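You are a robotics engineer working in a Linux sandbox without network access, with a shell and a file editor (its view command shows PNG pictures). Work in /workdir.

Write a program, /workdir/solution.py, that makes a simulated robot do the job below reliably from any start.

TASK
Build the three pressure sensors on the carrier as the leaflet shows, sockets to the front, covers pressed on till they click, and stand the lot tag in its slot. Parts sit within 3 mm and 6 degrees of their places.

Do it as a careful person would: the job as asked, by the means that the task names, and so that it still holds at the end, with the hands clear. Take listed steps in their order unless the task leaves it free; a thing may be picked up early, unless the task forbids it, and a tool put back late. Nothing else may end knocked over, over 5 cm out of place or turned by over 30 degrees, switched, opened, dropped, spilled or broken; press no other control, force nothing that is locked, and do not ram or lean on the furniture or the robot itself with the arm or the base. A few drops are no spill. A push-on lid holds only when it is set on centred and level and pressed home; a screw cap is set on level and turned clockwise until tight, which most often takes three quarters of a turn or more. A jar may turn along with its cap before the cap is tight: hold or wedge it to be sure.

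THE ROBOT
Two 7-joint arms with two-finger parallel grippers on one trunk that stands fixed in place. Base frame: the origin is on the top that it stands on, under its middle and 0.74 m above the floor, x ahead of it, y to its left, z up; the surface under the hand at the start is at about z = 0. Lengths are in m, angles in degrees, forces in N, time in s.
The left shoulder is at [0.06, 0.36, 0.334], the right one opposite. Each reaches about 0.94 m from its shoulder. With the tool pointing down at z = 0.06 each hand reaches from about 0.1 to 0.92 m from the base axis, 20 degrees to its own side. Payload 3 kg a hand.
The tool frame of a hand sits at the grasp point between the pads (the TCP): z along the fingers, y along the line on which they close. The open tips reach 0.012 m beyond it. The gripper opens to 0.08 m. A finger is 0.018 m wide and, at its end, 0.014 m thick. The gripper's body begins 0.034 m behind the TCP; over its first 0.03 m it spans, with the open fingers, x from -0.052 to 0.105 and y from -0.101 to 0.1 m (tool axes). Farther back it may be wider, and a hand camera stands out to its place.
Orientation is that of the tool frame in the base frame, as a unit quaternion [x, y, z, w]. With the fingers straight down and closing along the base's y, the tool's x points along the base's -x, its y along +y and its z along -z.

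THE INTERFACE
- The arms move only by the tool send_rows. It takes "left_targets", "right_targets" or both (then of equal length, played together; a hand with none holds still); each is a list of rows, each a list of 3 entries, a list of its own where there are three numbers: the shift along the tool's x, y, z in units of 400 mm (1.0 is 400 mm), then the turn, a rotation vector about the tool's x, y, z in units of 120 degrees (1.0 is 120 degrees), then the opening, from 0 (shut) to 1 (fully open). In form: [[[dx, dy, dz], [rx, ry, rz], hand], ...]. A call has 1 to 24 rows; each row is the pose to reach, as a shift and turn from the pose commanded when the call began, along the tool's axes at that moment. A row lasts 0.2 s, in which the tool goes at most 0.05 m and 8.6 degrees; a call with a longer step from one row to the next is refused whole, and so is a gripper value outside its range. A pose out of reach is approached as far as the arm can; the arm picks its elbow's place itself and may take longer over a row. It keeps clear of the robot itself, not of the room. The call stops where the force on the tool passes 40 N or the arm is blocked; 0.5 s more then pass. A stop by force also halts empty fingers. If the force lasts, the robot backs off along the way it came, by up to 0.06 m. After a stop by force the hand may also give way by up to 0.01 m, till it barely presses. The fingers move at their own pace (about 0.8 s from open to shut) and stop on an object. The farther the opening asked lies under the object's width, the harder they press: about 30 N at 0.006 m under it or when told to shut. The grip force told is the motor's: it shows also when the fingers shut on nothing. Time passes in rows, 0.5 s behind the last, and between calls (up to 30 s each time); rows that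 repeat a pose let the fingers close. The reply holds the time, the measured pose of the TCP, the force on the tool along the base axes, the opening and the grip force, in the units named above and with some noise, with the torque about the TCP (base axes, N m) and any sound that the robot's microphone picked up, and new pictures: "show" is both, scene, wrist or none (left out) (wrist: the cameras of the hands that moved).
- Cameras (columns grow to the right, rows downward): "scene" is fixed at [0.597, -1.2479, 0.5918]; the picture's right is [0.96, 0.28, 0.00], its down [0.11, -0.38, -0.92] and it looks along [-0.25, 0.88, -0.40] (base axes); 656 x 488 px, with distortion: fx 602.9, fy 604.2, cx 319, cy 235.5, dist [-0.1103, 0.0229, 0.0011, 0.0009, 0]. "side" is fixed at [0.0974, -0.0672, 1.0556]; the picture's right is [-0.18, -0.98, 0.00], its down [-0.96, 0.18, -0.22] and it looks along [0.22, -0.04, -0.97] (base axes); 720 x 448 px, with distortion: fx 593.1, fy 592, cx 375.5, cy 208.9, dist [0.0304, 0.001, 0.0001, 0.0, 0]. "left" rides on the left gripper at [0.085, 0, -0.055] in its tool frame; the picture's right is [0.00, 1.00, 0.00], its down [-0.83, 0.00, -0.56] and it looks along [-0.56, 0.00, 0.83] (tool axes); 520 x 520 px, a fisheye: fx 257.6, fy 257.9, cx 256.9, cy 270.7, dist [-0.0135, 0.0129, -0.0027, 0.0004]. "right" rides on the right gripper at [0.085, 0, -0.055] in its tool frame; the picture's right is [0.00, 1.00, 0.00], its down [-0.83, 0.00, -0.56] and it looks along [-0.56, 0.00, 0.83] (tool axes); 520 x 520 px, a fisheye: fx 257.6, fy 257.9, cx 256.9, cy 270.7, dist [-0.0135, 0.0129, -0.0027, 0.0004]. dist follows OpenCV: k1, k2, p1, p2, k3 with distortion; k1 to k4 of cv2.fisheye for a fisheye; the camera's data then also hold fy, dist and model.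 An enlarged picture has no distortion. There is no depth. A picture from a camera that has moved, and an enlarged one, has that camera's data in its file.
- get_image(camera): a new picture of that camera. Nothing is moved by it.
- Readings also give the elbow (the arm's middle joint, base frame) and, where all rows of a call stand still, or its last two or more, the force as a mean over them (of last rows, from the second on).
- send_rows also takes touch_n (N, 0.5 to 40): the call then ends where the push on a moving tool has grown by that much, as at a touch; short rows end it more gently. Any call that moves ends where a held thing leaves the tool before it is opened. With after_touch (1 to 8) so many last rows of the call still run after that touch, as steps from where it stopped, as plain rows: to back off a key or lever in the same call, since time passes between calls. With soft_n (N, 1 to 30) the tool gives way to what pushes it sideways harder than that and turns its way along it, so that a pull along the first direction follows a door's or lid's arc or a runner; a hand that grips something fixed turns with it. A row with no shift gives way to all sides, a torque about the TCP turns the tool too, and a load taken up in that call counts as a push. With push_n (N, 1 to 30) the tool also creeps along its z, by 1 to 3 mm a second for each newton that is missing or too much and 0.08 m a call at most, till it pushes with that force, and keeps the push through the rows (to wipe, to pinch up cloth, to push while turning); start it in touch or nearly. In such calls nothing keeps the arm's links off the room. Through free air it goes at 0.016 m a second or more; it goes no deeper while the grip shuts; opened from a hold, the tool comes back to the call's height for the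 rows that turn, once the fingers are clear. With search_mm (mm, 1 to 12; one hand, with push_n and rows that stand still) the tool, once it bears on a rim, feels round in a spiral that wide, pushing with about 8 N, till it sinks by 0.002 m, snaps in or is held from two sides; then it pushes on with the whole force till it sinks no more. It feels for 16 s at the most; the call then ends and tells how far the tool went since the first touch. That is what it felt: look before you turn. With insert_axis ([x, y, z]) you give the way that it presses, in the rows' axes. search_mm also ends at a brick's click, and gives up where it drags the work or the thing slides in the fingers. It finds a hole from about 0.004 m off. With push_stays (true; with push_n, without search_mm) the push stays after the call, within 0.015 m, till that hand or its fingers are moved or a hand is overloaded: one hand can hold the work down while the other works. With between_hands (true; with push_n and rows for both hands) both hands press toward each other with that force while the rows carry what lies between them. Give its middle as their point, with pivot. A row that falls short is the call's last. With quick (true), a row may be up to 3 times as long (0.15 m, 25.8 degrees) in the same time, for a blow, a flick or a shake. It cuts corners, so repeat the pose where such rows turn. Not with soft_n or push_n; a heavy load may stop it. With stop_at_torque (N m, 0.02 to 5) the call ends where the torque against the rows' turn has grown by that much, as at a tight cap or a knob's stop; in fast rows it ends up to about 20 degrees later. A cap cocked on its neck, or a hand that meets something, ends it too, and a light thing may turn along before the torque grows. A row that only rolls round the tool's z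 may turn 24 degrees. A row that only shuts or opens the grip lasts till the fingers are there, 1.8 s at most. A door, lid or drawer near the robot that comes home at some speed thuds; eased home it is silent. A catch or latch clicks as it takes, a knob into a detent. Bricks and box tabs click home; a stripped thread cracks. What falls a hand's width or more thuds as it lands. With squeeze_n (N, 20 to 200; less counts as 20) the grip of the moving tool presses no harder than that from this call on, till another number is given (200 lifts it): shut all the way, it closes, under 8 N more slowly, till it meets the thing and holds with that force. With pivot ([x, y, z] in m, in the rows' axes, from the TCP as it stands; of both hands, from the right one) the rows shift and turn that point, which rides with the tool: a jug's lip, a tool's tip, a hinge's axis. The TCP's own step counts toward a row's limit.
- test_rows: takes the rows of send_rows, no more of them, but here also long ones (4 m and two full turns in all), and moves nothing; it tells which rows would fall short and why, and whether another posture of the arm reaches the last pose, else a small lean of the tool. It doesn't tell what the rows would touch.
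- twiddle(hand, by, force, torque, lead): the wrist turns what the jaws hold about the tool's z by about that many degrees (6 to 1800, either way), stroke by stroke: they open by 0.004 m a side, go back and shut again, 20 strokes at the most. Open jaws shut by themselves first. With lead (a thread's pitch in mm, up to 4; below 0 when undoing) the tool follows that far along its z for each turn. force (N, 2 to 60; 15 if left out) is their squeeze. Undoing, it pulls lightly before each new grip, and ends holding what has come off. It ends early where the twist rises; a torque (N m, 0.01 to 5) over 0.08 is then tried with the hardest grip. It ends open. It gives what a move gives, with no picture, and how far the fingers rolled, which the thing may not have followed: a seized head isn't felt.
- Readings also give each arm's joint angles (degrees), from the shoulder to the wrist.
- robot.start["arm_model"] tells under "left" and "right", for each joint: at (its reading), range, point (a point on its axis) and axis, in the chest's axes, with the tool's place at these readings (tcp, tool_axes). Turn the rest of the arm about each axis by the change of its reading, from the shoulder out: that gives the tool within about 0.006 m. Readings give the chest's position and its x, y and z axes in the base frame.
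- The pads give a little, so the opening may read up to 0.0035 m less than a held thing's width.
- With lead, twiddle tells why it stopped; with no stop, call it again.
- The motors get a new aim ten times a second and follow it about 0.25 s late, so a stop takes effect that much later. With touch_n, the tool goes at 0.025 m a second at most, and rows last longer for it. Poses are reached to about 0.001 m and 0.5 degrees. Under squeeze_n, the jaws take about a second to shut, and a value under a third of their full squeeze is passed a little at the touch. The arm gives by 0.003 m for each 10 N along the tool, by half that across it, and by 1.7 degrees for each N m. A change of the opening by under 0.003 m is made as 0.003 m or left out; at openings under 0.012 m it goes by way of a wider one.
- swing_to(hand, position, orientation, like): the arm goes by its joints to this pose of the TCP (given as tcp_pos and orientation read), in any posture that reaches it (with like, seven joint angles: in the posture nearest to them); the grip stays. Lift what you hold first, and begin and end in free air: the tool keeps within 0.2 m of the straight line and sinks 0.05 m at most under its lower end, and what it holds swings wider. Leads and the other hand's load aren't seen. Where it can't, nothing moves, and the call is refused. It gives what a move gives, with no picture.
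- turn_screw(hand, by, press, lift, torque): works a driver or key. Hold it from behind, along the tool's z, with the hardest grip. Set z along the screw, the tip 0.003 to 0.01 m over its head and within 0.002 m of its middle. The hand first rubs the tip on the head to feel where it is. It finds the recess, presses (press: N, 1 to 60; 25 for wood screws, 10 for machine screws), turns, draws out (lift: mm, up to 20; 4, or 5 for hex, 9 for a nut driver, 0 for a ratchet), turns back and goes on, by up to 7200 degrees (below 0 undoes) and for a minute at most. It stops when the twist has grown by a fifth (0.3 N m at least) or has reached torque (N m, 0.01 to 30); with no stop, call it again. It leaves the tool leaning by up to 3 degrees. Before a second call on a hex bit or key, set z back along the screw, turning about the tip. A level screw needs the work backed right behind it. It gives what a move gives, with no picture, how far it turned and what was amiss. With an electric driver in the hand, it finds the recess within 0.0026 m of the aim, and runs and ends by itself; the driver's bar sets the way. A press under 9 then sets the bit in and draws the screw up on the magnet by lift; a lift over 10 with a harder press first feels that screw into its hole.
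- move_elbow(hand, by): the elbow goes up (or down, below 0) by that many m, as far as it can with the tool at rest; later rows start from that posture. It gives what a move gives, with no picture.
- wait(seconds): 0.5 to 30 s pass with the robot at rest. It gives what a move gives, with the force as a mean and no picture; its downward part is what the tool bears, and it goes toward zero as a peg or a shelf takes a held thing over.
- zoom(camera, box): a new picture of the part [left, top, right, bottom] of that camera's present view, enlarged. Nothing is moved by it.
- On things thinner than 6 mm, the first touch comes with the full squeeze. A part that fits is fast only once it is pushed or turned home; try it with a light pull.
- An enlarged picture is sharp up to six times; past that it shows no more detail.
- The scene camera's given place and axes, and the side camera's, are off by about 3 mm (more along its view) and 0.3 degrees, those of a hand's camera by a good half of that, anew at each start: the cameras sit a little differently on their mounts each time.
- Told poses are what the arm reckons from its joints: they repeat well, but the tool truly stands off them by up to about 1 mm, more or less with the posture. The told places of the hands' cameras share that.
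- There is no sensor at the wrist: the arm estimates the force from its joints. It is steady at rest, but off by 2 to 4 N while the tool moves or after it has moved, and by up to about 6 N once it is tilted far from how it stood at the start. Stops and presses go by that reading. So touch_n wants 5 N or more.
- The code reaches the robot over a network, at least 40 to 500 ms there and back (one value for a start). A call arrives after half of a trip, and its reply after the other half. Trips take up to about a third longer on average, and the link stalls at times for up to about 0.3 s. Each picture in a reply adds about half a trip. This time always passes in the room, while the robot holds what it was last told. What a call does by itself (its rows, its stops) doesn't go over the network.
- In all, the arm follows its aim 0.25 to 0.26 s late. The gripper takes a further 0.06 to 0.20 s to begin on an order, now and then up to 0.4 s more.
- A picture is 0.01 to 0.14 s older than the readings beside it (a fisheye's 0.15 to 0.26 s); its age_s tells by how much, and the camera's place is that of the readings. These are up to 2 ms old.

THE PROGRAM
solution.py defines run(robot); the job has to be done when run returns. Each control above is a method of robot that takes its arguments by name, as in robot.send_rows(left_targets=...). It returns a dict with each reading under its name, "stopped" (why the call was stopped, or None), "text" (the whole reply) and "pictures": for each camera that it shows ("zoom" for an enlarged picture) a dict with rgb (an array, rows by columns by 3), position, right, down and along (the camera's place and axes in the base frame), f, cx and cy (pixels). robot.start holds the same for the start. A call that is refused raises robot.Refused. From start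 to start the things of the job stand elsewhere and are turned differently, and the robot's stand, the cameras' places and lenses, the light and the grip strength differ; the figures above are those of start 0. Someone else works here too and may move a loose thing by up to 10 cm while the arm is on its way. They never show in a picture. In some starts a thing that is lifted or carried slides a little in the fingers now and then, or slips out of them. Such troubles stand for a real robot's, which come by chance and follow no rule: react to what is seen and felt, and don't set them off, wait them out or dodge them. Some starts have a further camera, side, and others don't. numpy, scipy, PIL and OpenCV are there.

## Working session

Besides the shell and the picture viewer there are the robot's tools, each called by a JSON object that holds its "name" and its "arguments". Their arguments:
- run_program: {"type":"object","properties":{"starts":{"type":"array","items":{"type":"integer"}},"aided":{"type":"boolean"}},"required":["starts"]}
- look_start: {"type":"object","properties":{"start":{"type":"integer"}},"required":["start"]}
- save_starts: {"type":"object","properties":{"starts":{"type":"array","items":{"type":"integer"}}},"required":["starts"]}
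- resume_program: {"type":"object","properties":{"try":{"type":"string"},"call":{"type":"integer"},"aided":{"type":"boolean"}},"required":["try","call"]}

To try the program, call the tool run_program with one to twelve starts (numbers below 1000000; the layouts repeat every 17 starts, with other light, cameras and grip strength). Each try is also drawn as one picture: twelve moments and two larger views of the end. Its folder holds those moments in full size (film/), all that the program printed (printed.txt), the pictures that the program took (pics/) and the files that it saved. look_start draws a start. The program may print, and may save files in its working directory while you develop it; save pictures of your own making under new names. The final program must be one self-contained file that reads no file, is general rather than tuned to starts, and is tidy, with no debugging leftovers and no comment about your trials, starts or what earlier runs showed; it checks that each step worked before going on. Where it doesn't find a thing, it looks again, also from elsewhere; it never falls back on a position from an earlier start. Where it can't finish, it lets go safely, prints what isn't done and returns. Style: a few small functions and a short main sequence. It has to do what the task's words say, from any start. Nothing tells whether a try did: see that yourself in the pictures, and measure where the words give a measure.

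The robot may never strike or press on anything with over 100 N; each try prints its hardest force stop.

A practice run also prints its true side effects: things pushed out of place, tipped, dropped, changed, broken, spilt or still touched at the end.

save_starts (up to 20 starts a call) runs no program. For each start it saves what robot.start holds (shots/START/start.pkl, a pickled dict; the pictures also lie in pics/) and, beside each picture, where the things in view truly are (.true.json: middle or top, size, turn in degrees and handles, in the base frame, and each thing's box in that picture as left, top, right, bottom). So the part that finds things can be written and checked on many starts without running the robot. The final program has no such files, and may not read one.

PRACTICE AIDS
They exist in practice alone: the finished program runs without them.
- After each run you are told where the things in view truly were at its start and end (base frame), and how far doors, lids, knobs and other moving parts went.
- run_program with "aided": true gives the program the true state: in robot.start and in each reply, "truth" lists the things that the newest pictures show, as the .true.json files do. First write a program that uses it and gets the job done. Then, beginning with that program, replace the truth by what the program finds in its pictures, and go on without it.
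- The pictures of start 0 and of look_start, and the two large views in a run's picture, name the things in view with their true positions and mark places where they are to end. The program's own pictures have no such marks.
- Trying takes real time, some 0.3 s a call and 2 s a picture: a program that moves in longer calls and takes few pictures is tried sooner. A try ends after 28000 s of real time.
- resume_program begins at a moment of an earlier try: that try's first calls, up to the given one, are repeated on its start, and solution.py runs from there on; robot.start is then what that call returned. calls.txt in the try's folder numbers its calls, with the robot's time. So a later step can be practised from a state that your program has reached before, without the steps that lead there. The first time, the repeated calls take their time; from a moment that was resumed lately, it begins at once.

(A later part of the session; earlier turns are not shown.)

```bash
cd /workdir; cat dev/p5_plan.py; cat dev/t38.py; cat dev/t39.py; cat dev/build.sh
```

```text
# ---------------------------------------------------------------- planning

CARRY_HEIGHT = 56
LEANS = np.arange(-50, 81.0)


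@dataclass
class Grip:
    tool: np.ndarray  # in the part's frame, as the part lies
    load: np.ndarray  # the part in the tool's frame, once the fingers have shut
    width: float
    direct: bool  # whether the part can be set in with it


def hover(shape, T):
    return raised(T, CARRY_HEIGHT - shape.lowest(T))


def way_in(shape, T, tool):
    """The poses by which the hand comes to a part at T: from above, and at last along its fingers."""
    near, heights = tool @ pose(z=-18), carry(T, shape.corners)[:, 2]
    height = max(tool[2, 3] + CARRY_HEIGHT - heights.min(), heights.max() + 25, near[2, 3])
    return raised(near, height - near[2, 3]), near, tool


def is_free(tool, opening, things, bench):
    for shape, T in hand_shapes(tool, opening) + [(CAMERAS, tool)]:
        if (shape.lowest(T) < (0.3 if shape is FINGER else 2) or bench.off_middle(carry(T, shape.corners)).max() > 645
                or any(meet(shape, T, other, place, 8 if other is LEAFLET else 0.5) for other, place in things)):
            return False
    return tool[0, 2] < 0.45


def landings(shape, load):
    """For each lean of the hand: how far from upright, and how roughly, the part would come to rest."""
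    ups = np.stack([np.sin(np.radians(LEANS)), 0 * LEANS, -np.cos(np.radians(LEANS))], 1)
    foot, tips, palm = ((ups @ corners.T).min(1) for corners in
                        (carry(load, shape.corners), FINGER.corners, np.vstack([PALM.corners, CAMERAS.corners])))
    drop, ups = np.maximum(0, foot - np.minimum(tips - 0.4, palm - 2.5)), ups @ load[:3, :3]
    axis = abs(ups / (shape.size - 1.2)).argmax(1)
    share = ups[np.arange(len(ups)), axis]
    rest = np.where(axis < 2, 90, np.where(share > 0, 0, 180))
    rough = (0.5 * np.degrees(np.arccos(np.minimum(1, abs(share)))) + 3 * drop) * np.where(rest, 1, 8 if shape is TAG else 1)
    return np.where(drop < 4, rest + rough + 0.1 * abs(LEANS), 999), drop


def direct_grips(part):
    hand, kind = part.hand, part.kind
    turns = sorted((pose(yaw=turn) for turn in kind.turns),
                   key=lambda turn: sum(norm(turn_between(part.pose @ turn, T)) for T in (part.goal, pose())))
    grips = [Grip(turn @ G, inv(G), kind.width, True) for G, turn in product(kind.grips, turns)]
    rooms = [min(ROOMY, round(hand.room(part.pose @ g.tool)), round(hand.room(part.goal @ inv(g.load)))) for g in grips]
    return [grip for grip, room in ranked(zip(grips, rooms)) if room >= CRAMPED]


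def pad_places(points, slope, floor):
    """Places for the pads on a face, whose points are given in the tool's axes, and how poor a hold each gives."""
    for x in np.linspace(points[:, 0].min() - 4.5, points[:, 0].max() + 4.5, 13):
        under = points[abs(points[:, 0] - x) < 8.5]
        if len(under):
            deepest = min(under[:, 2].min() + 17, (floor - slope[0] * x + 9 * abs(slope[0])) / slope[2])
            for tips in deepest - np.array([0, 1.5, 3, 5, 8]):
                touched = under[under[:, 2] < tips - 0.3]
                if len(touched) and norm(np.ptp(touched, axis=0)) > 1.9:
                    weakness = 60 / min(15, norm(np.ptp(touched, axis=0))) + 25 / (0.5 + tips - touched[:, 2].min())
                    yield np.array([x, 0, tips - 12]), touched.mean(0), weakness


def other_grips(part):
    """All the grips with which the part might be moved to a better place or set upright, the handiest first."""
    shape, hand, grips = part.shape, part.hand, []
    floor = max(0, shape.lowest(part.pose)) + (0.5 if shape is TAG else 1.2)
    leans = [*range(-50, 81, 5), 47.5] if shape in (CELL, TAG) else range(-50, 81, 10)
    for (middle, axis, width, points), sign in product(shape.pinches(range(0, 90, 10) if shape is CELL else [0]), (1, -1)):
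        middle, axis = carry(part.pose, middle), sign * part.pose[:3, :3] @ axis
        yaw, slant = np.degrees([np.arctan2(-axis[0], axis[1]), np.arcsin(axis[2].clip(-1, 1))])
        for roll in np.linspace(slant, 0, 1 + round(abs(slant) / 10)):
            level = pose(*middle, yaw, 0, roll)
            T = about(middle, rotation(axis, level[:3, 1])) @ part.pose
            for lean in leans if abs(roll) < 45 and abs(slant - roll) < 35 else ():
                frame = level @ pose(pitch=lean) @ DOWN
                sink = abs(frame[2, 1]) * (width / 2 + 18)
                face = carry(inv(frame) @ T, points)
                for place, touch, weakness in pad_places(face, frame[2, :3], floor + sink - middle[2]):
                    tool = frame @ pose(*place)
                    if hand.room(tool) >= CRAMPED:
                        lever = norm(carry(frame, touch) - part.middle)
                        cost = (landings(shape, inv(tool) @ T)[0].min() + weakness + 0.3 * lever + 0.15 * abs(lean)
                                + 0.2 * abs(roll) + 0.6 * abs(slant - roll) + 0.05 * abs(yaw) + 0.4 * max(0, ROOMY - hand.room(tool)))
                        grips.append((Grip(inv(part.pose) @ tool, inv(tool) @ T, width, False), -cost))
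    return [grip for grip, _ in ranked(grips)]


def grips_in_housing(cell, bench):
    """A cell that has fallen into a housing is pinched lengthwise, between the posts, however it lies."""
    for housing in (t for t in bench.parts if t.kind is HOUSINGS and t.done):
        corners = carry(inv(housing.pose) @ cell.pose, CELL.corners)
        x, y, z = corners.mean(0)
        if abs(x) < 15 and abs(y) < 15:
            for up, back, side in product((-2, 0.5, 3), (0, 1.5, 3), (y, y / 2, 0)):
                tool = housing.pose @ pose(y=side) @ held(z + up, x - back * np.sign(x), 90)
                yield Grip(inv(cell.pose) @ tool, inv(tool) @ cell.pose, np.ptp(corners[:, 0]), False)


def first_in_reach(hand, options, spare):
    """The first of the (choice, way) pairs whose way the hand can go. Ways much like a failed one are passed over."""
    def alike(A, B):
        return is_near(A, B, 50, 12) and hand.room(A) < hand.room(B) + 8

    failed = []
    for choice, way in options:
        if not any(len(way) == len(other) and all(map(alike, way, other)) for other in failed):
            if hand.reaches(way, spare):
                return choice
            failed.append(way)
            if len(failed) > 30:
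                break


def free_grips(part, grips, bench):
    hand, shape, things = part.hand, part.shape, bench.around(part)
    for grip in grips:
        above, near, tool = way_in(shape, part.pose, part.pose @ grip.tool)
        if (sum(is_near(tool, tried, 8, 15) for tried in part.tried) > 1
                or not is_free(tool, grip.width + 3, things + [(shape, tool @ grip.load)], bench)):
            continue
        openings = [opening for opening in np.minimum(80, grip.width + np.array([7, 12, 20, 26]))
                    if all(is_free(T, opening, things + [(shape, part.pose)], bench) for T in (tool, near, above))]
        if openings:
            way = [*route(hand.pose, above), tool, above]
            if grip.direct:
                way += [*route(above, hover(shape, part.goal) @ inv(grip.load)), part.goal @ inv(grip.load)]
            yield (grip, openings[-2:][0]), way


def off_seat(part, bench):
    """How far the part lies beside the nearest seat for its kind."""
    seats = [carry(t.goal, t.shape.middle) for t in bench.parts if t.kind is part.kind and t.host.done]
    return min(((part.middle - seat) * (1, 1, 0) for seat in seats), key=norm)


def choose_grip(part, bench):
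    """A grip that is free and in reach, and the opening for it. A cell that is all but in its seat is better slid home."""
    def first(grips, spare):
        return first_in_reach(part.hand, free_grips(part, grips, bench), spare)

    choice = first(direct_grips(part), 6)
    if part.kind is CELLS:
        if norm(off_seat(part, bench)) < 15 and tilt(part.pose) < 45 and len(part.tried) < 6:
            return choice
        choice = choice or first(grips_in_housing(part, bench), 3)
    return choice or first(other_grips(part), 3)


def free_slides(part, bench):
    """Where the shut fingers could start, and how far they could go, to slide the part into its seat or into the open."""
    hand, shape, things = part.hand, part.shape, bench.around(part)
    top, foot = np.append(part.middle[:2], carry(part.pose, shape.corners)[:, 2].max()), BASES[hand.side]

    def openness(shift):
        clear = sum(not meet(shape, pose(*shift) @ part.pose, *thing, margin) for thing in things for margin in (-2, 5, 15, 25))
        return clear + 0.2 * min(170, norm((top + shift)[:2] - foot))

    off, heading = off_seat(part, bench), np.degrees(np.arctan2(*(top[:2] - foot)[::-1]))
    tools = [held(0, yaw=yaw) for yaw in (90, 0, 45, -45)]
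    if norm(off) < 25:
        shifts = [-1.1 * off]
        tools += [pose(-back * np.sign(off[0]), -off[1]) @ tools[0] for back in (0, 4, 8)]
    else:
        shifts = sorted(circle(30, 0, n=12), key=openness)[:-5:-1]
        tools += [pose(yaw=heading + yaw) @ held(0, x, lean=lean)
                  for lean, x in ((30, -2), (45, 2), (50, 6), (55, 9), (59, 10)) for yaw in (0, 15, -15, 30, -30, 45, -45)]
    for shift, tool in product(shifts, tools):
        start, end = (pose(*top + way) @ tool for way in (0, shift))
        if all(hand.room(T) > CRAMPED and is_free(raised(T, -1), 0, things, bench) for T in (start, end)):
            yield (start, shift), [*route(hand.pose, raised(start, 60)), start, end]


def leaves_room(part, T, upright, bench):
    """Whether the part, left at T, could be gripped again: for setting in, or else with a leaning hand to stand it up."""
    hand, things, spot = part.hand, bench.around(part), carry(T, part.shape.middle) * (1, 1, 0)
    if upright:
        return all(is_free(pose(*spot) @ grip, 80, things, bench) for grip in (held(2), part.kind.grips[0]))
    top, x = np.degrees(np.arctan2(T[1, 2], T[0, 2])), part.shape.size[2] / 2 - 4
    tools = [pose(*spot, top) @ held(1, x, lean=50), pose(*spot, top + 180) @ held(1, -x, lean=-25)]
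    return any(tool[1, 1] > -0.3 and hand.room(tool) > CRAMPED + 25 and is_free(tool, 75, things, bench) for tool in tools)


def free_places(part, bench):
    """Poses on the bare table in which the part could be left, upright if possible and easy to grip again."""
    hand, shape, things = part.hand, part.shape, bench.around(part)
    room = int((shape.size.max() + 50) / CELL_SIZE)
    bare = (cv2.blur(np.float32(bench.bare), (room, room)) > 0.97) & bench.workspace & (bench.off_middle(TABLE_GRID) < 500)
    spots = TABLE_GRID[::5, ::5][(bare & (abs(TABLE_GRID[..., 0] - 340) < 160))[::5, ::5]]
    spots = spots[norm(spots[:, :2] - BASES[hand.side], axis=1) > ROOMY]
    costs, drops = landings(shape, hand.load)
    places = []
    for k, yaw in product({costs.argmin(), *costs[::10].argsort()[:4] * 10}, range(-150, 151, 15)):
        T = pose(yaw=yaw, pitch=LEANS[k]) @ DOWN @ hand.load
        T = pose(*-carry(T, shape.middle)[:2], drops[k] - shape.lowest(T)) @ T
        heading = min(norm(turn_between(T @ pose(yaw=turn), pose())) for turn in part.kind.turns[::6] or [0])
        awkward = 0.3 * heading if costs[k] < 90 else 20 * abs(T[1, 2]) + 8 * T[0, 2]
        wrists = spots[:, :2] + wrist(T @ inv(hand.load))
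        cost = costs[k] + awkward + 0.1 * abs(yaw) + 0.1 * norm(spots - hand.pose[:3, 3], axis=1)
        roomy = norm(wrists - BASES[hand.side], axis=1) > ROOMY
        places += [((spot, T, costs[k] < 90), -c) for spot, c in zip(spots[roomy], cost[roomy])]
    for (spot, T, upright), _ in ranked(places):
        T = pose(*spot) @ T
        tool, above = T @ inv(hand.load), hover(shape, T) @ inv(hand.load)
        if (not any(meet(shape, T, *thing, 25) for thing in things) and is_free(tool, hand.span + 7, things, bench)
                and leaves_room(part, T, upright, bench)):
            yield T, [*route(hand.pose, above), tool, tool @ pose(z=-18)]


# ---------------------------------------------------------------- handling


def slide(part, bench):
    """Slides the part a little way with the finger tips."""
    hand = part.hand
    choice = first_in_reach(hand, free_slides(part, bench), 1)
    if not choice:
        return False
    (start, shift), hand.opening = choice, 0
    part.tried += (start,)
    hand.travel(raised(start, 60))
    if hand.feel_to(raised(start, 6)) and not hand.feel_to(raised(start, -8), step=1):
        pressed = raised(hand.pose, -1.5)
        hand.move(pressed, pose(*shift) @ pressed, step=2, touch_n=14)
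        part.pose = pose(*shift) @ part.pose
    return True


def pull_holder(part, bench):
    """Draws the holder out by its pocket, once only, if the part lies on it too near the arm's foot."""
    holder, hand = bench.holder, bench.holder.hand
    riders = [t for t in bench.loose if meet(t.shape, t.pose, HOLDER, holder.pose, 3)]
    away, tool = part.middle[:2] - BASES[hand.side], holder.pose @ held(8.5, 90, lean=10)
    shift = pose(*35 * unit(away))
    if (holder.tried or part not in riders or hand is not part.hand or norm(away) > 160
            or meet(HOLDER, shift @ holder.pose, CARRIER, bench.carrier.pose, 3) or not is_free(tool, 76, bench.around(part), bench)):
        return False
    holder.tried, hand.opening = (tool,), 76
    hand.travel(raised(tool, 70))
    if hand.feel_to(tool):
        hand.set_fingers(0)
    if abs(hand.width - 58) < 4:
        before = hand.pose
        hand.move(shift @ before, step=4, touch_n=20)
        for thing in riders + [holder]:
            thing.pose = pose(*hand.pose[:2, 3] - before[:2, 3]) @ thing.pose
    hand.set_fingers(76)
    return True


def move_neighbour(part, bench):
    """Moves a loose part away, if that one keeps the hand from gripping."""
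    neighbours = [t for t in bench.loose if t is not part and t.hand is part.hand and norm(t.middle - part.middle) < 140]
    for neighbour in sorted(neighbours, key=lambda t: norm(t.middle - part.middle))[:4]:
        place, neighbour.pose = neighbour.pose, None
        helps = choose_grip(part, bench)
        neighbour.pose = place
        if helps and choose_grip(neighbour, bench):
            take(neighbour, bench)
            set_down(neighbour, bench)
            return True
    return False


def make_room(part, bench):
    """Does something about a part that can't be gripped. Out of this hand's reach, it is left to the other."""
    helped = pull_holder(part, bench) or move_neighbour(part, bench) or slide(part, bench)
    if not helped and not 160 < norm(part.middle[:2] - BASES[part.hand.side]) < 750:
        part.hand = bench.other(part.hand)


def come_over(part, bench):
    """Brings the open hand over the part and measures it from there. Gives the grip."""
    hand = part.hand
    if hand.twisted:
        hand.swing(bench.lookout(hand, part.pose[1, 3]))
    for attempt in range(4):
        choice = choose_grip(part, bench)
        if not choice:
            make_room(part, bench)
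            break
        grip, hand.opening = choice
        above = way_in(part.shape, part.pose, part.pose @ grip.tool)[0]
        if attempt and is_near(above, hand.pose, 12, 10):
            return grip
        hand.travel(above)
        sight(part, bench)
        above, _, tool = way_in(part.shape, part.pose, part.pose @ grip.tool)
        if is_near(above, hand.pose, 12, 10) and is_free(tool, hand.opening, bench.around(part), bench):
            return grip
    raise Trouble("there was no room to grip it")


def take(part, bench):
    """Picks the part up, and tells whether it can be set in with this grip."""
    hand, grip = part.hand, come_over(part, bench)
    opening, (above, near, tool) = hand.opening, way_in(part.shape, part.pose, part.pose @ grip.tool)
    part.tried += (tool,)
    hand.move(above, raised(above, -5))
    hand.feel_to(near, tool)
    if not is_near(hand.pose, tool, 2.7, 3):
        part.tried += (tool,)
        raise Trouble("the hand met something on its way down")
    hand.set_fingers(0)
    if part.kind is CELLS and not grip.direct:
        grip.width = np.clip(hand.width + 2, 8.5, 20)
    if not hand.spans(grip.width):
        hand.set_fingers(max(opening, hand.width + 4))
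        hand.move(near, above)
        raise Trouble("the fingers missed it")
    hand.part, hand.span, hand.load = part, grip.width, inv(hand.pose) @ tool @ grip.load
    hand.load[1, 3] = grip.load[1, 3]
    lift(hand)
    return grip.direct


def lift(hand):
    shape, T = hand.part.shape, hand.pose @ hand.load
    hand.rise_to(hand.pose[2, 3] + max(10, CARRY_HEIGHT - shape.lowest(T)))


def lower(part, goal, entry, feel_round=False):
    """Lowers the part by touch, and tells how far above the goal it stopped."""
    hand = part.hand
    tool = goal @ inv(hand.load)
    hand.move(hover(part.shape, goal) @ inv(hand.load))
    if hand.feel_to(raised(tool, entry + 4)):
        hand.feel_to(raised(tool, -3), step=1)
    if feel_round and hand.pose[2, 3] > tool[2, 3] + 2.5:
        hand.feel_round()
    return hand.pose[2, 3] - tool[2, 3]


def release(hand):
    part, hand.part = hand.part, None
    part.proof = Thing.proof
    hand.set_fingers(hand.span + 7)
    hand.move(*way_in(part.shape, part.pose, hand.pose)[1::-1])


def set_down(part, bench):
    """Leaves the part on the bare table."""
    hand = part.hand
    for _ in range(3):
        goal = first_in_reach(hand, free_places(part, bench), 6)
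        if goal is None:
            hand.swing(bench.lookout(hand, hand.pose[1, 3]))
            continue
        above = hover(part.shape, goal) @ inv(hand.load)
        swing = min(1, abs(hand.pose[2, 2] - above[2, 2]) + norm(hand.pose[2, :2] - above[2, :2])) * part.shape.size.max() / 2
        hand.rise_to(hand.pose[2, 3] + swing)
        hand.travel(raised(above, swing))
        if lower(part, goal, 4) < 9:
            release(hand)
            T = laid_flat(part.shape, part.pose)
            part.pose = raised(T, -part.shape.lowest(T))
            return
        bench.bare &= norm(TABLE_GRID - goal[:3, 3], axis=2) > 40
        lift(hand)
    raise Trouble("there is no room to set it down")


def set_in(part, bench):
    hand = part.hand
    for _ in range(3):
        hand.travel(hover(part.shape, part.goal) @ inv(hand.load))
        view = hand.look_at(raised(part.goal, 20)[:3, 3])
        sight_load(view, part)
        if not sight_host(view, part, part.pose, bench):
            part.host.done = part.host is bench.carrier
            raise Trouble(f"the {part.host.name} is not where it was")
        if lower(part, part.goal, part.kind.entry, feel_round=True) < 2.5:
            return release(hand)
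        lift(hand)
    raise Trouble("it does not go into its seat")


def press(cover):
    """Presses on the cover's middle with the shut fingers till it clicks."""
    hand, top = cover.hand, cover.goal @ held(10)
    hand.travel(raised(top, 30))
    hand.set_fingers(0)
    if hand.feel_to(raised(top, 5)):
        hand.feel_to(raised(top, -4), step=1.5)
    for _ in range(8):
        if hand.clicked or hand.force[2] > 31:
            break
        hand.move(raised(hand.pose, -2), step=1)
    hand.move(raised(top, 50))
    if not hand.clicked:
        raise Trouble("it did not click")


def clear(hand, bench):
    """Empties the hand and raises it off the things."""
    if hand.part:
        lift(hand)
        set_down(hand.part, bench)
    hand.rise_to(100)
    hand.set_fingers(80)


def fell_home(part, bench):
    """Whether a part that was last seen at its seat lies in it."""
    if part.pose is None or norm(part.pose[:2, 3] - part.goal[:2, 3]) > 25:
        return False
    hand, above = part.hand, hover(part.shape, part.goal)
    hand.rise_to(100)
    hand.travel(above @ max(part.kind.grips, key=lambda grip: min(ROOMY, round(hand.room(above @ grip)))))
    return is_seated(part, bench)


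def find_again(part, bench):
    """Finds a part that is lost, and tells whether it lies in its seat."""
    if fell_home(part, bench):
        return True
    search(part, bench)
    return fell_home(part, bench)


def put_in(part, bench, lost):
    """One go at getting the part into its seat."""
    part.hand.clicked = False
    for _ in range(4):
        if lost and find_again(part, bench):
            break
        if take(part, bench):
            set_in(part, bench)
            if not is_seated(part, bench):
                raise Trouble("it is not in its seat")
            break
        set_down(part, bench)
        lost = tilt(part.pose) > 8
    else:
        raise Trouble("it still can't be gripped for setting in")
    if part.kind is COVERS:
        press(part)


def mount(part, bench, lost=False):
    """Gets the part into its seat, and begins anew after each thing that goes wrong."""
    troubles = []
    while len(troubles) < 10 and troubles.count(UNSEEN) < 3:
        try:
            for hand in bench.hands:
                if troubles and not hand.parked:
                    clear(hand, bench)
            if not part.host.done:
                mount(part.host, bench, lost=True)
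            bench.park(bench.other(part.hand))
            put_in(part, bench, lost or bool(troubles) or part.pose is None)
            part.done = True
            return
        except (Trouble, part.hand.robot.Refused) as trouble:
            troubles.append(str(trouble))
            print(f"{part.name}: {trouble}")
    raise Trouble(f"the {part.name} could not be put in")


def withdraw(hand, bench):
    """Lets go of what the hand holds and takes it out of the way."""
    with suppress(Trouble):
        if not hand.parked:
            clear(hand, bench)
    with suppress(Trouble):
        if hand.part:
            hand.feel_to(raised(hand.pose, -hand.pose[2, 3]))
            release(hand)
    with suppress(Trouble):
        bench.park(hand)


def run(robot):
    bench = Bench(Hand(robot, "left"), Hand(robot, "right"))
    try:
        survey(bench)
        for part in bench.parts:
            mount(part, bench)
    except (Trouble, robot.Refused) as trouble:
        print(trouble)
        print("Not done:", ", ".join(part.name for part in bench.parts if not part.done))
    for hand in bench.hands:
        withdraw(hand, bench)
exec(open('/workdir/dev/lib.py').read())
for f in ('1902','1894'):
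    d,b,p,V=load_rec(f'/workdir/runs/046_start6/rec{f}.pkl')
    for z in (13,35):
        T,w=recognise(V,p,np.append(d['spot'][:2],z),b); print(f,z,round(tilt(T)),round(w,2),(centre(p.shape,T)-1000*np.array(d['t']['centre'])).round(1))
exec(open('/workdir/dev/seatset.py').read())
R=[]
for c in [*seats('03[5-9]*','cell'),*seats('04*','cell')]:
    v,p,b=c['view'],c['part'],c['bench']
    poses = [pose(*shift) @ p.goal for shift in grid(1.2, 1.2)]
    T,q=hunt(v,CELL,poses,np.zeros((1,3)),1.2,(2,2,.1,2,2,.1),b.around(p))
    ring=carry(T,circle(7.3,8.5,n=24)); ring=ring[~HOUSING.hides(p.host.pose,ring,v.eye)]
    face=carry(T,circle(3.5,8.5)); 
    good=norm(c['off'])<3.3 and c['tilt']<5
    R.append((good,round(v.painted(ring,'brass').mean(),2),round(q,2),round(paint_share(v,p,T,b),2),len(ring),c['id'],p.host.paint,c['said'],c['off'].round().tolist(),c['tilt']))
G=sorted(r for r in R if r[0]); B=sorted((r for r in R if not r[0]),reverse=True)
print(len(G),len(B)); [print(r[1:]) for r in G[:12]]; print(); [print(r[1:]) for r in B[:14]]
print([r[1:] for r in R if r[5].startswith('049_50')])
#!/bin/bash
cd /workdir/dev
if [ "$1" = final ]; then cat p1_shapes.py p2_vision.py p3_hand.py p4_job.py p5_plan.py > ../solution.py
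else cat p1_shapes.py p2_vision.py p3_hand.py p4_job.py p5_plan.py dbg0.py dbg1.py $1 > ../solution.py; fi
cd /tmp && python3 -c "
import runpy; runpy.run_path('/workdir/solution.py')"
```

```bash
cd /workdir; cat dev/p1_shapes.py dev/p2_vision.py
```

```text
"""Builds the three pressure sensors on the carrier and stands the lot tag in its slot.

Lengths are in mm, angles in degrees, poses are 4 x 4 matrices. A thing's frame lies in the middle
of its foot, with x to the back, y to the left and z up. Things are found by laying their outlines
over the pictures of the hand cameras.
"""
from contextlib import suppress
from dataclasses import dataclass
from functools import cached_property
from itertools import product

import cv2
import numpy as np
from numpy.lib.stride_tricks import sliding_window_view
from numpy.linalg import inv, norm
from scipy.spatial import ConvexHull
from scipy.spatial.transform import Rotation

# ---------------------------------------------------------------- geometry

UP = np.array([0, 0, 1.0])


def pose(x=0, y=0, z=0, yaw=0, pitch=0, roll=0):
    T = np.eye(4)
    T[:3, :3] = Rotation.from_euler("ZYX", [yaw, pitch, roll], degrees=True).as_matrix()
    T[:3, 3] = x, y, z
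    return T


def turned(vector):
    T = np.eye(4)
    T[:3, :3] = Rotation.from_rotvec(vector, degrees=True).as_matrix()
    return T


def about(point, vector):
    return pose(*point) @ turned(vector) @ pose(*-point)


def unit(vector):
    return vector / norm(vector)


def rotation(a, b):
    """The rotation vector that takes the direction a to b."""
    axis = np.cross(a, b)
    return axis / (norm(axis) + 1e-9) * np.degrees(np.arctan2(norm(axis), a @ b))


def tilt(T):
    return np.degrees(np.arccos(T[2, 2].clip(-1, 1)))


def carry(T, points):
    return points @ T[:3, :3].T + T[:3, 3]


def turn_between(A, B):
    """The rotation vector from A to B, in A's axes."""
    return Rotation.from_matrix(A[:3, :3].T @ B[:3, :3]).as_rotvec(degrees=True)


def is_near(A, B, distance, angle):
    return norm(A[:3, 3] - B[:3, 3]) < distance and norm(turn_between(A, B)) < angle


def grid(reach, step):
    ticks = np.arange(-reach, reach + step / 2, step)
    return np.array([(x, y, 0) for x, y in product(ticks, ticks)])


def oblong(x0, x1, y0, y1, z):
    return np.array([(x0, y0, z), (x1, y0, z), (x1, y1, z), (x0, y1, z)], float)


def circle(radius, z, x=0, y=0, n=16):
    a = np.arange(n) * 2 * np.pi / n
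    radius *= 1 + (np.pi / n) ** 2 / 3
    return np.stack([x + radius * np.cos(a), y + radius * np.sin(a), z + 0 * a], 1)


def block(x0, x1, y0, y1, z0, z1, chamfer=0.0):
    return np.vstack([oblong(x0 + i, x1 - i, y0 + j, y1 - j, z)
                      for i, j, k in chamfer * (1 - np.eye(3)) for z in (z0 + k, z1 - k)])


def stack(x0, x1, y0, y1, *levels):
    """The corners of an oblong body, given as (inset, height) of its levels."""
    return np.vstack([oblong(x0 + i, x1 - i, y0 + i, y1 - i, z) for i, z in levels])


def pieces(a, b, length):
    ends = np.linspace(a, b, 2 + int(norm(b - a) / length))
    return list(zip(ends, ends[1:]))


def creases(body, piece):
    """The pieces of a convex body's edges, each with the planes of the two faces that meet there."""
    hull = ConvexHull(body)
    for (i, k), j in np.ndenumerate(hull.neighbors):
        a, b = body[np.delete(hull.simplices[i], k)]
        if i < j and norm(b - a) > 1.7 and not np.allclose(*hull.equations[[i, j]], atol=1e-3):
            yield from ((ends, hull.equations[[i, j]]) for ends in pieces(a, b, piece))


class Shape:
    """Convex bodies, with closed lines marked on them. Walls stand for a body that is hollow."""

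    def __init__(self, bodies, marks=(), walls=None, piece=9.3):
        lines = [line for body in bodies for line in creases(body, piece)]
        lines += [(ends, [(0, 0, 0, 1), (0, 0, 0, -1)])
                  for mark in marks for a, b in zip(mark, np.roll(mark, 1, 0)) for ends in pieces(a, b, piece)]
        self.edges, self.faces = map(np.array, zip(*lines))
        self.solids = [np.unique(ConvexHull(b).equations.round(5), axis=0) for b in walls or bodies]
        self.corners = np.vstack(bodies)
        self.points = np.vstack([self.edges.reshape(-1, 3), *(walls or []), *(b.mean(0) for b in walls or bodies)])
        self.boxes = [((b.min(0) + b.max(0)) / 2, np.ptp(b, axis=0)) for b in bodies + (walls or [])]
        self.middle, self.size = self.boxes[0]
        self.skin = self.middle + 0.85 * (np.mean([ends for ends, _ in creases(bodies[0], piece)], 1) - self.middle)

    def hides(self, T, points, eye):
        points, eye = carry(inv(T), points), carry(inv(T), eye)
        hidden = np.zeros(len(points), bool)
        for planes in self.solids:
            a, b = (p @ planes[:, :3].T + planes[:, 3] + 0.15 for p in (points, eye))
            crossing = a / (a - b + 1e-9)
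            enter = np.where(a > 0, np.where(b > 0, 2, crossing), 0).max(1)
            hidden |= enter < np.where((a <= 0) & (b > 0), crossing, 1).min(1)
        return hidden

    def outline(self, T, eye, others=()):
        """The pieces of its silhouette and of its marks that neither it nor the others hide."""
        facing = self.faces @ np.append(carry(inv(T), eye), 1) > 0
        edges = carry(T, self.edges[facing[:, 0] != facing[:, 1]])
        for shape, place in [(self, T), *others]:
            near_ends = 0.6 * edges + 0.4 * edges.mean(1, keepdims=True)
            edges = edges[~shape.hides(place, near_ends.reshape(-1, 3), eye).reshape(-1, 2).any(1)]
        return edges

    def lowest(self, T):
        return carry(T, self.corners)[:, 2].min()

    def gaps(self, points):
        """How near each point, given in its frame, comes to it; below 0 inside."""
        return np.min([(points @ planes[:, :3].T + planes[:, 3]).max(1) for planes in self.solids], 0)

    def pinches(self, turns):
        """Where it can be pinched: the middle, the axis, the width, and the points at which both sides are solid."""
        for (middle, size), axis, turn in product(self.boxes, np.eye(3), turns):
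            ticks = [np.linspace(-s / 2, s / 2, 3 + int(s)) if s else [0] for s in size * (1 - axis)]
            points = carry(pose(*middle, turn), np.array(list(product(*ticks))))
            width, axis = size @ axis, carry(pose(yaw=turn), axis)
            points = points[np.maximum(*(self.gaps(points + side * width * axis) for side in (0.5, -0.5))) < 0.3]
            if len(points) and width < 76:
                yield middle, axis, width, points


def meet(a, A, b, B, margin):
    """Whether two shapes come nearer than the margin."""
    p, q = carry(A, a.corners), carry(B, b.corners)
    return (np.maximum(p.min(0) - q.max(0), q.min(0) - p.max(0)).max() < margin
            and min(a.gaps(carry(inv(A) @ B, b.points)).min(), b.gaps(carry(inv(B) @ A, a.points)).min()) < margin)


def mirrored(body):
    return [body * (i, j, 1) for i, j in product((1, -1), (1, -1))]


def fence(x, y, thickness, z0, z1):
    """Four walls round a hollow."""
    return mirrored(block(-x, x, y - thickness, y, z0, z1))[:2] + mirrored(block(x - thickness, x, -y, y, z0, z1))[::2]


PLATE, NESTS, SLOT = 8, (90, 0, -90), -149
BRACKET = [np.vstack([block(23.5, 39.5, 24.5, 29.5, PLATE, 12.8), oblong(23.5, 39.5, 26, 29.5, 15)]),
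           np.vstack([block(34.5, 39.5, 13.5, 24.5, PLATE, 12.8), oblong(36, 39.5, 13.5, 24.5, 15)])]
CARRIER = Shape([stack(-67, 60, -170, 144, (0, 0), (0, PLATE - 1), (1, PLATE))]
                + [wall + (0, SLOT, 0) for wall in fence(29, 6, 2.8, PLATE, 18)]
                + [b + (0, y, 0) for leg in BRACKET for b in mirrored(leg) for y in NESTS], piece=17)
HOLDER = Shape([block(-110, 110, -115, 115, 0, 6), block(2, 8, -104, 104, 6, 13), block(38, 44, -104, 104, 6, 13)]
               + [wall + (90, 0, 0) for wall in fence(6, 29, 2.8, 6, 16)], [oblong(-110, -96, -35, 35, 6)], piece=17)
SOCKET = block(-48, -32, -10, 10, 8, 19.6, 1.5)
POST = np.vstack([circle(radius, z, 23.65, 13.75, n=6) for radius, z in ((3.7, 3), (3.7, 13), (0.7, 17))])
HOUSING = Shape([stack(-34, 34, -24, 24, (1, 0), (0, 1), (0, 27), (1, 28)), SOCKET],
                [oblong(-31, 31, -21, 21, 28), circle(11.8, 7)],
                [SOCKET, block(-33, 33, -23, 23, 0, 3), block(-34, -31, -23, 23, 1, 27)]
                + fence(33, 23, 2, 0, 28) + mirrored(POST))
COVER = Shape([stack(-37.3, 37.3, -27.3, 27.3, (0, 0), (0, 9), (1, 10))],
              [oblong(-18, 2, -18, 18, 10), circle(4, 10, x=22, n=8), oblong(-34.6, 34.6, -24.6, 24.6, 0)],
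              [stack(-37.3, 37.3, -27.3, 27.3, (0, 5.6), (0, 9), (1, 10))] + fence(37.3, 27.3, 2.7, 0, 9))
BOARD = Shape([block(-29.25, 29.25, -19.25, 19.25, 0, 1.6), block(-7, 7, -7, 7, 0.6, 13.7, 1)],
              mirrored(circle(3.3, 1.6, 23.65, 13.75, n=8)) + mirrored(oblong(14, 22, -4, 4, 2.3))[::2])
CELL = Shape([np.vstack([circle(8, 0), circle(9, 1), circle(9, 7.5), circle(8, 8.5)])],
             [circle(6.2, 8.6), circle(8.65, 7.85), circle(8.65, 0.65)])
TAG = Shape([block(-1.5, 1.5, -25, 25, 0, 42, 0.6)])
LEAFLET = Shape([np.vstack([block(0, 193, -210, 210, 0, 3), oblong(132, 138, -210, 210, 265)])], piece=20)
FINGER = Shape([block(-9, 9, 0, 14, -9, 12), np.vstack([oblong(-9, 9, 5, 14, -9), block(-10.5, 10.5, 12, 26, -37, -26)])])
PALM = Shape([np.vstack([oblong(-22, 22, -100, 100, -35), block(-32, 32, -102, 102, -100, -55)]),
              block(-50, 50, -50, 50, -300, -100)], piece=15)
CAMERAS = Shape([block(65, 105, -20, 20, -78, -40), block(-52.5, -30, -21, 21, -82, -45.5)], piece=6)


# ---------------------------------------------------------------- vision

TABLE_BLUE = np.array([72, 113, 150])
CELL_SIZE = 4
TABLE_GRID = grid(660, CELL_SIZE).reshape(331, 331, 3) + (360, 0, 0)
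PAINTS = {  # ranges of hue, saturation and value, in the light in which the table is TABLE_BLUE
    "white": ((-60, 300), (0, 0.2), (115, 999)), "black": ((-60, 300), (0, 0.45), (0, 115)),
    "blue": ((216, 250), (0.55, 1), (0, 999)), "red": ((-30, 14), (0.3, 1), (0, 999)),
    "green": ((85, 175), (0.2, 1), (0, 999)), "yellow": ((34, 65), (0.4, 1), (0, 999)),
    "brass": ((25, 65), (0.2, 1), (0, 999)), "orange": ((12, 33), (0.45, 1), (0, 999)),
    "table": ((195, 216), (0.25, 0.8), (60, 999))}


class View:
    """One picture of a hand camera, with the (shape, pose) pairs that stand in its way."""

    def __init__(self, picture, offset, screens):
        self.camera, self.screens = picture, screens
        self.eye = 1000 * picture["position"] + offset
        self.axes = np.array([picture[k] for k in ("right", "down", "along")])
        self.rgb = cv2.GaussianBlur(picture["rgb"].astype(np.float32), (0, 0), 0.7)

    def project(self, points):
        c, p = self.camera, (points - self.eye) @ self.axes.T
        scale = 1 / np.maximum(p[..., 2], 1e-3)
        if c.get("model") == "fisheye":
            side = np.hypot(p[..., 0], p[..., 1]) + 1e-9
            angle = np.arctan2(side, p[..., 2])
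            scale = np.where(angle < 1.08, angle * np.polyval([*c["dist"][::-1], 1], angle ** 2), 9) / side
        return p[..., :2] * scale[..., None] * (c["f"], c.get("fy", c["f"])) + (c["cx"], c["cy"])

    def shows(self, points):
        uv = self.project(points)
        return ((uv > 3) & (uv < np.array(self.rgb.shape[1::-1]) - 4)).all(-1)

    def colours(self, points):
        uv = self.project(points).astype(np.float32).reshape(len(points), -1, 2)
        return cv2.remap(self.rgb, uv, None, cv2.INTER_LINEAR, borderMode=cv2.BORDER_REPLICATE).reshape(points.shape)

    def contrast(self, points, side):
        """From 0 to 1: how much the picture differs on the two sides of the points."""
        a, b = self.colours(points + side), self.colours(points - side)
        change = norm(a - b, axis=-1) / ((a + b).mean(-1) / 2 + 25)
        return change / (change + 0.4)

    @cached_property
    def gains(self):
        near = TABLE_GRID[norm(TABLE_GRID[..., :2] - self.eye[:2], axis=2) < 250]
        colours = self.colours(near[self.shows(near)])
        blueness = (colours[:, 2] - colours[:, 0]) / (colours.sum(1) + 30)
        low, high = np.percentile(blueness, [60, 90])
        return TABLE_BLUE / np.median(colours[(blueness >= low) & (blueness <= high)], 0)

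    def match_light(self, other, points):
        self.gains = other.gains * other.colours(points).mean(0) / self.colours(points).mean(0)

    def painted(self, points, paint, shade=1):
        rgb = (self.colours(points) * self.gains / shade).astype(np.float32).reshape(len(points), -1, 3)
        hsv = cv2.cvtColor(rgb, cv2.COLOR_RGB2HSV).reshape(points.shape)
        hsv[..., 0] = (hsv[..., 0] + 60) % 360 - 60
        low, high = np.array(PAINTS[paint]).T
        return ((hsv >= low) & (hsv <= high)).all(-1) & self.shows(points)

    def pixel(self, point):
        return norm(point - self.eye) / self.camera["f"]

    def outline(self, shape, T, others=()):
        """The pieces of outline in sight, and for each the direction across it and the line of sight."""
        edges = shape.outline(T, self.eye, [*self.screens, *others])
        edges = edges[self.shows(edges).all(1)]
        across = np.cross(edges[:, 0] - self.eye, edges[:, 1] - self.eye)
        return edges, across / norm(across, axis=1, keepdims=True)

    def nearest_edges(self, edges, across, reach):
        """How far across each piece an edge of the picture lies, and how strong that is."""
        step = max(0.7 * self.pixel(edges.mean((0, 1))), reach / 8)
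        ticks = np.arange(-int(2 * reach / step) - 3, int(2 * reach / step) + 4) * step
        along = np.linspace(edges[:, 0], edges[:, 1], 9, axis=1)[:, 1:-1]
        profile = self.colours(along[:, :, None] + ticks[:, None] * across[:, None, None]).mean(1)
        slope = norm(profile[:, 2:] - profile[:, :-2], axis=2)
        before, here, after = slope[:, :-2], slope[:, 1:-1], slope[:, 2:]
        strength = here * (here >= np.maximum(before, after)) / (profile[:, 2:-2].mean(2) + 25)
        best = np.arange(len(edges)), (strength * np.exp(-(ticks[2:-2] / reach) ** 2 / 2)).argmax(1)
        fine = (before - after)[best] / np.minimum((before - 2 * here + after)[best], -1e-6) / 2
        return ticks[2:-2][best[1]] + step * fine.clip(-0.5, 0.5), strength[best]


def patches(mask, size):
    """The middles of the patches of about this size in a mask of the table, the clearest first."""
    mask = cv2.morphologyEx(np.float32(mask), cv2.MORPH_CLOSE, np.ones([int(0.25 * size / CELL_SIZE) * 2 + 1] * 2))
    inner, outer = (cv2.GaussianBlur(mask, (0, 0), share * size / CELL_SIZE) for share in (0.35, 0.7))
    score = inner - outer
    peaks = (score == cv2.dilate(score, np.ones((7, 7)))) & (score > 0.03)
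    return TABLE_GRID[peaks][np.argsort(-score[peaks])]


def fit(views, shape, T, slack, others=(), reach=2.5, axes=np.eye(3)):
    """The pose near T that lays the outline on the pictures' edges, and the share of it that then lies on one.

    slack is how far it may shift along and turn about the axes.
    """
    finest, moved = max(0.45, *(1.2 * view.pixel(carry(T, shape.middle)) for view in views)), np.zeros(6)
    for reach in np.geomspace(max(reach, finest), finest, 5).tolist() + [finest]:
        seen = [view.outline(shape, T, others) for view in views]
        seen = [(*outline, *view.nearest_edges(*outline, reach)) for view, outline in zip(views, seen) if len(outline[0]) > 5]
        if not seen:
            return T, 0.0
        edges, across, off, strength = map(np.concatenate, zip(*seen))
        middle = carry(T, shape.middle)
        J = np.hstack([across @ axes, np.radians(np.cross(edges.mean(1) - middle, across)) @ axes])
        prior, step = np.diag(1 / np.square(slack)), np.zeros(6)
        for spread in (1, 0.6, 0.4, 0.4):
            weight = strength / (strength + 0.15) / ((off - J @ step) ** 2 + (spread * reach) ** 2)
            step = np.linalg.solve(J.T * weight @ J + prior, J.T * weight @ off - prior @ moved)
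        T = pose(*axes @ step[:3]) @ about(middle, axes @ step[3:]) @ T
        moved += step
    return T, np.mean(np.exp(-((off - J @ step) / finest * 1.5) ** 2) * np.minimum(1, strength / 0.1))


def best(findings):
    return max(findings, key=lambda finding: finding[1], default=(np.eye(4), 0.0))


def shifted(view, shape, T, shifts, step):
    """The pose at that shift at which the outline lies on most contrast, and how much that is."""
    edges, across = view.outline(shape, T)
    if len(edges) < 6:
        return T, 0.0
    score = view.contrast(edges.mean(1) + shifts[:, None], across * max(0.7 * step, view.pixel(T[:3, 3]))).mean(1)
    return pose(*shifts[score.argmax()]) @ T, score.max()


def hunt(view, shape, poses, shifts, step, slack, others=(), axes=np.eye(3)):
    """Tries each of the poses at each of the shifts, and fits the best few."""
    trials = ranked(shifted(view, shape, T, shifts, step) for T in poses)
    return best(fit([view], shape, T, slack, others, 1.2 * step, axes) for T, _ in trials[:4])


def ranked(findings):
    return sorted(findings, key=lambda finding: -finding[1])


def guesses(view, shape, spot, painted, reach=36, attitudes=200):
    """Poses of any attitude near the spot in which the shape would look like the picture, the likeliest first."""
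    step, spins = 2 if shape is CELL else 3, np.arange(0, 360, 10)
    frame, distance = pose(*spot) @ turned(rotation(UP, view.eye - spot)), norm(view.eye - spot)
    n, m = int(52 / step), int(reach / step)
    plane = carry(frame, grid((n + m) * step, step)).reshape(2 * (n + m) + 1, -1, 3)
    weight = 0.5 + 0.5 * cv2.dilate(painted(plane).astype(np.float32), np.ones((3, 3)))
    maps = [view.contrast(plane, frame[:3, :3] @ side) * weight - 0.25 for side in circle(0.7 * step, 0, n=24)]
    windows = sliding_window_view(np.float32(maps), (2 * m + 1, 2 * m + 1), (1, 2))
    trials = []
    for k in np.arange(0.5, attitudes):
        T = pose(pitch=np.degrees(np.arccos(1 - 2 * k / attitudes))) @ pose(yaw=137.5 * k) @ pose(*-shape.middle)
        edges = shape.outline(T, distance * UP)
        ends = edges @ (1, 1j, 0) / (1 - edges[..., 2] / distance) * np.exp(1j * np.radians(spins))[:, None, None]
        middles, along = ends.mean(2) / step + n + n * 1j, ends[..., 1] - ends[..., 0]
        index = np.rint([np.angle(along * 1j) * 12 / np.pi, middles.real, middles.imag]).astype(int)
        score = np.einsum("seij,e->sij", windows[tuple(index)], np.float32(abs(along[0])))
        s, i, j = np.unravel_index(score.argmax(), score.shape)
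        shift = about(view.eye, rotation(spot - view.eye, plane[n + i, n + j] - view.eye))
        trials.append((shift @ frame @ pose(yaw=spins[s]) @ T, score.max()))
    return [T for T, _ in ranked(trials)]
```

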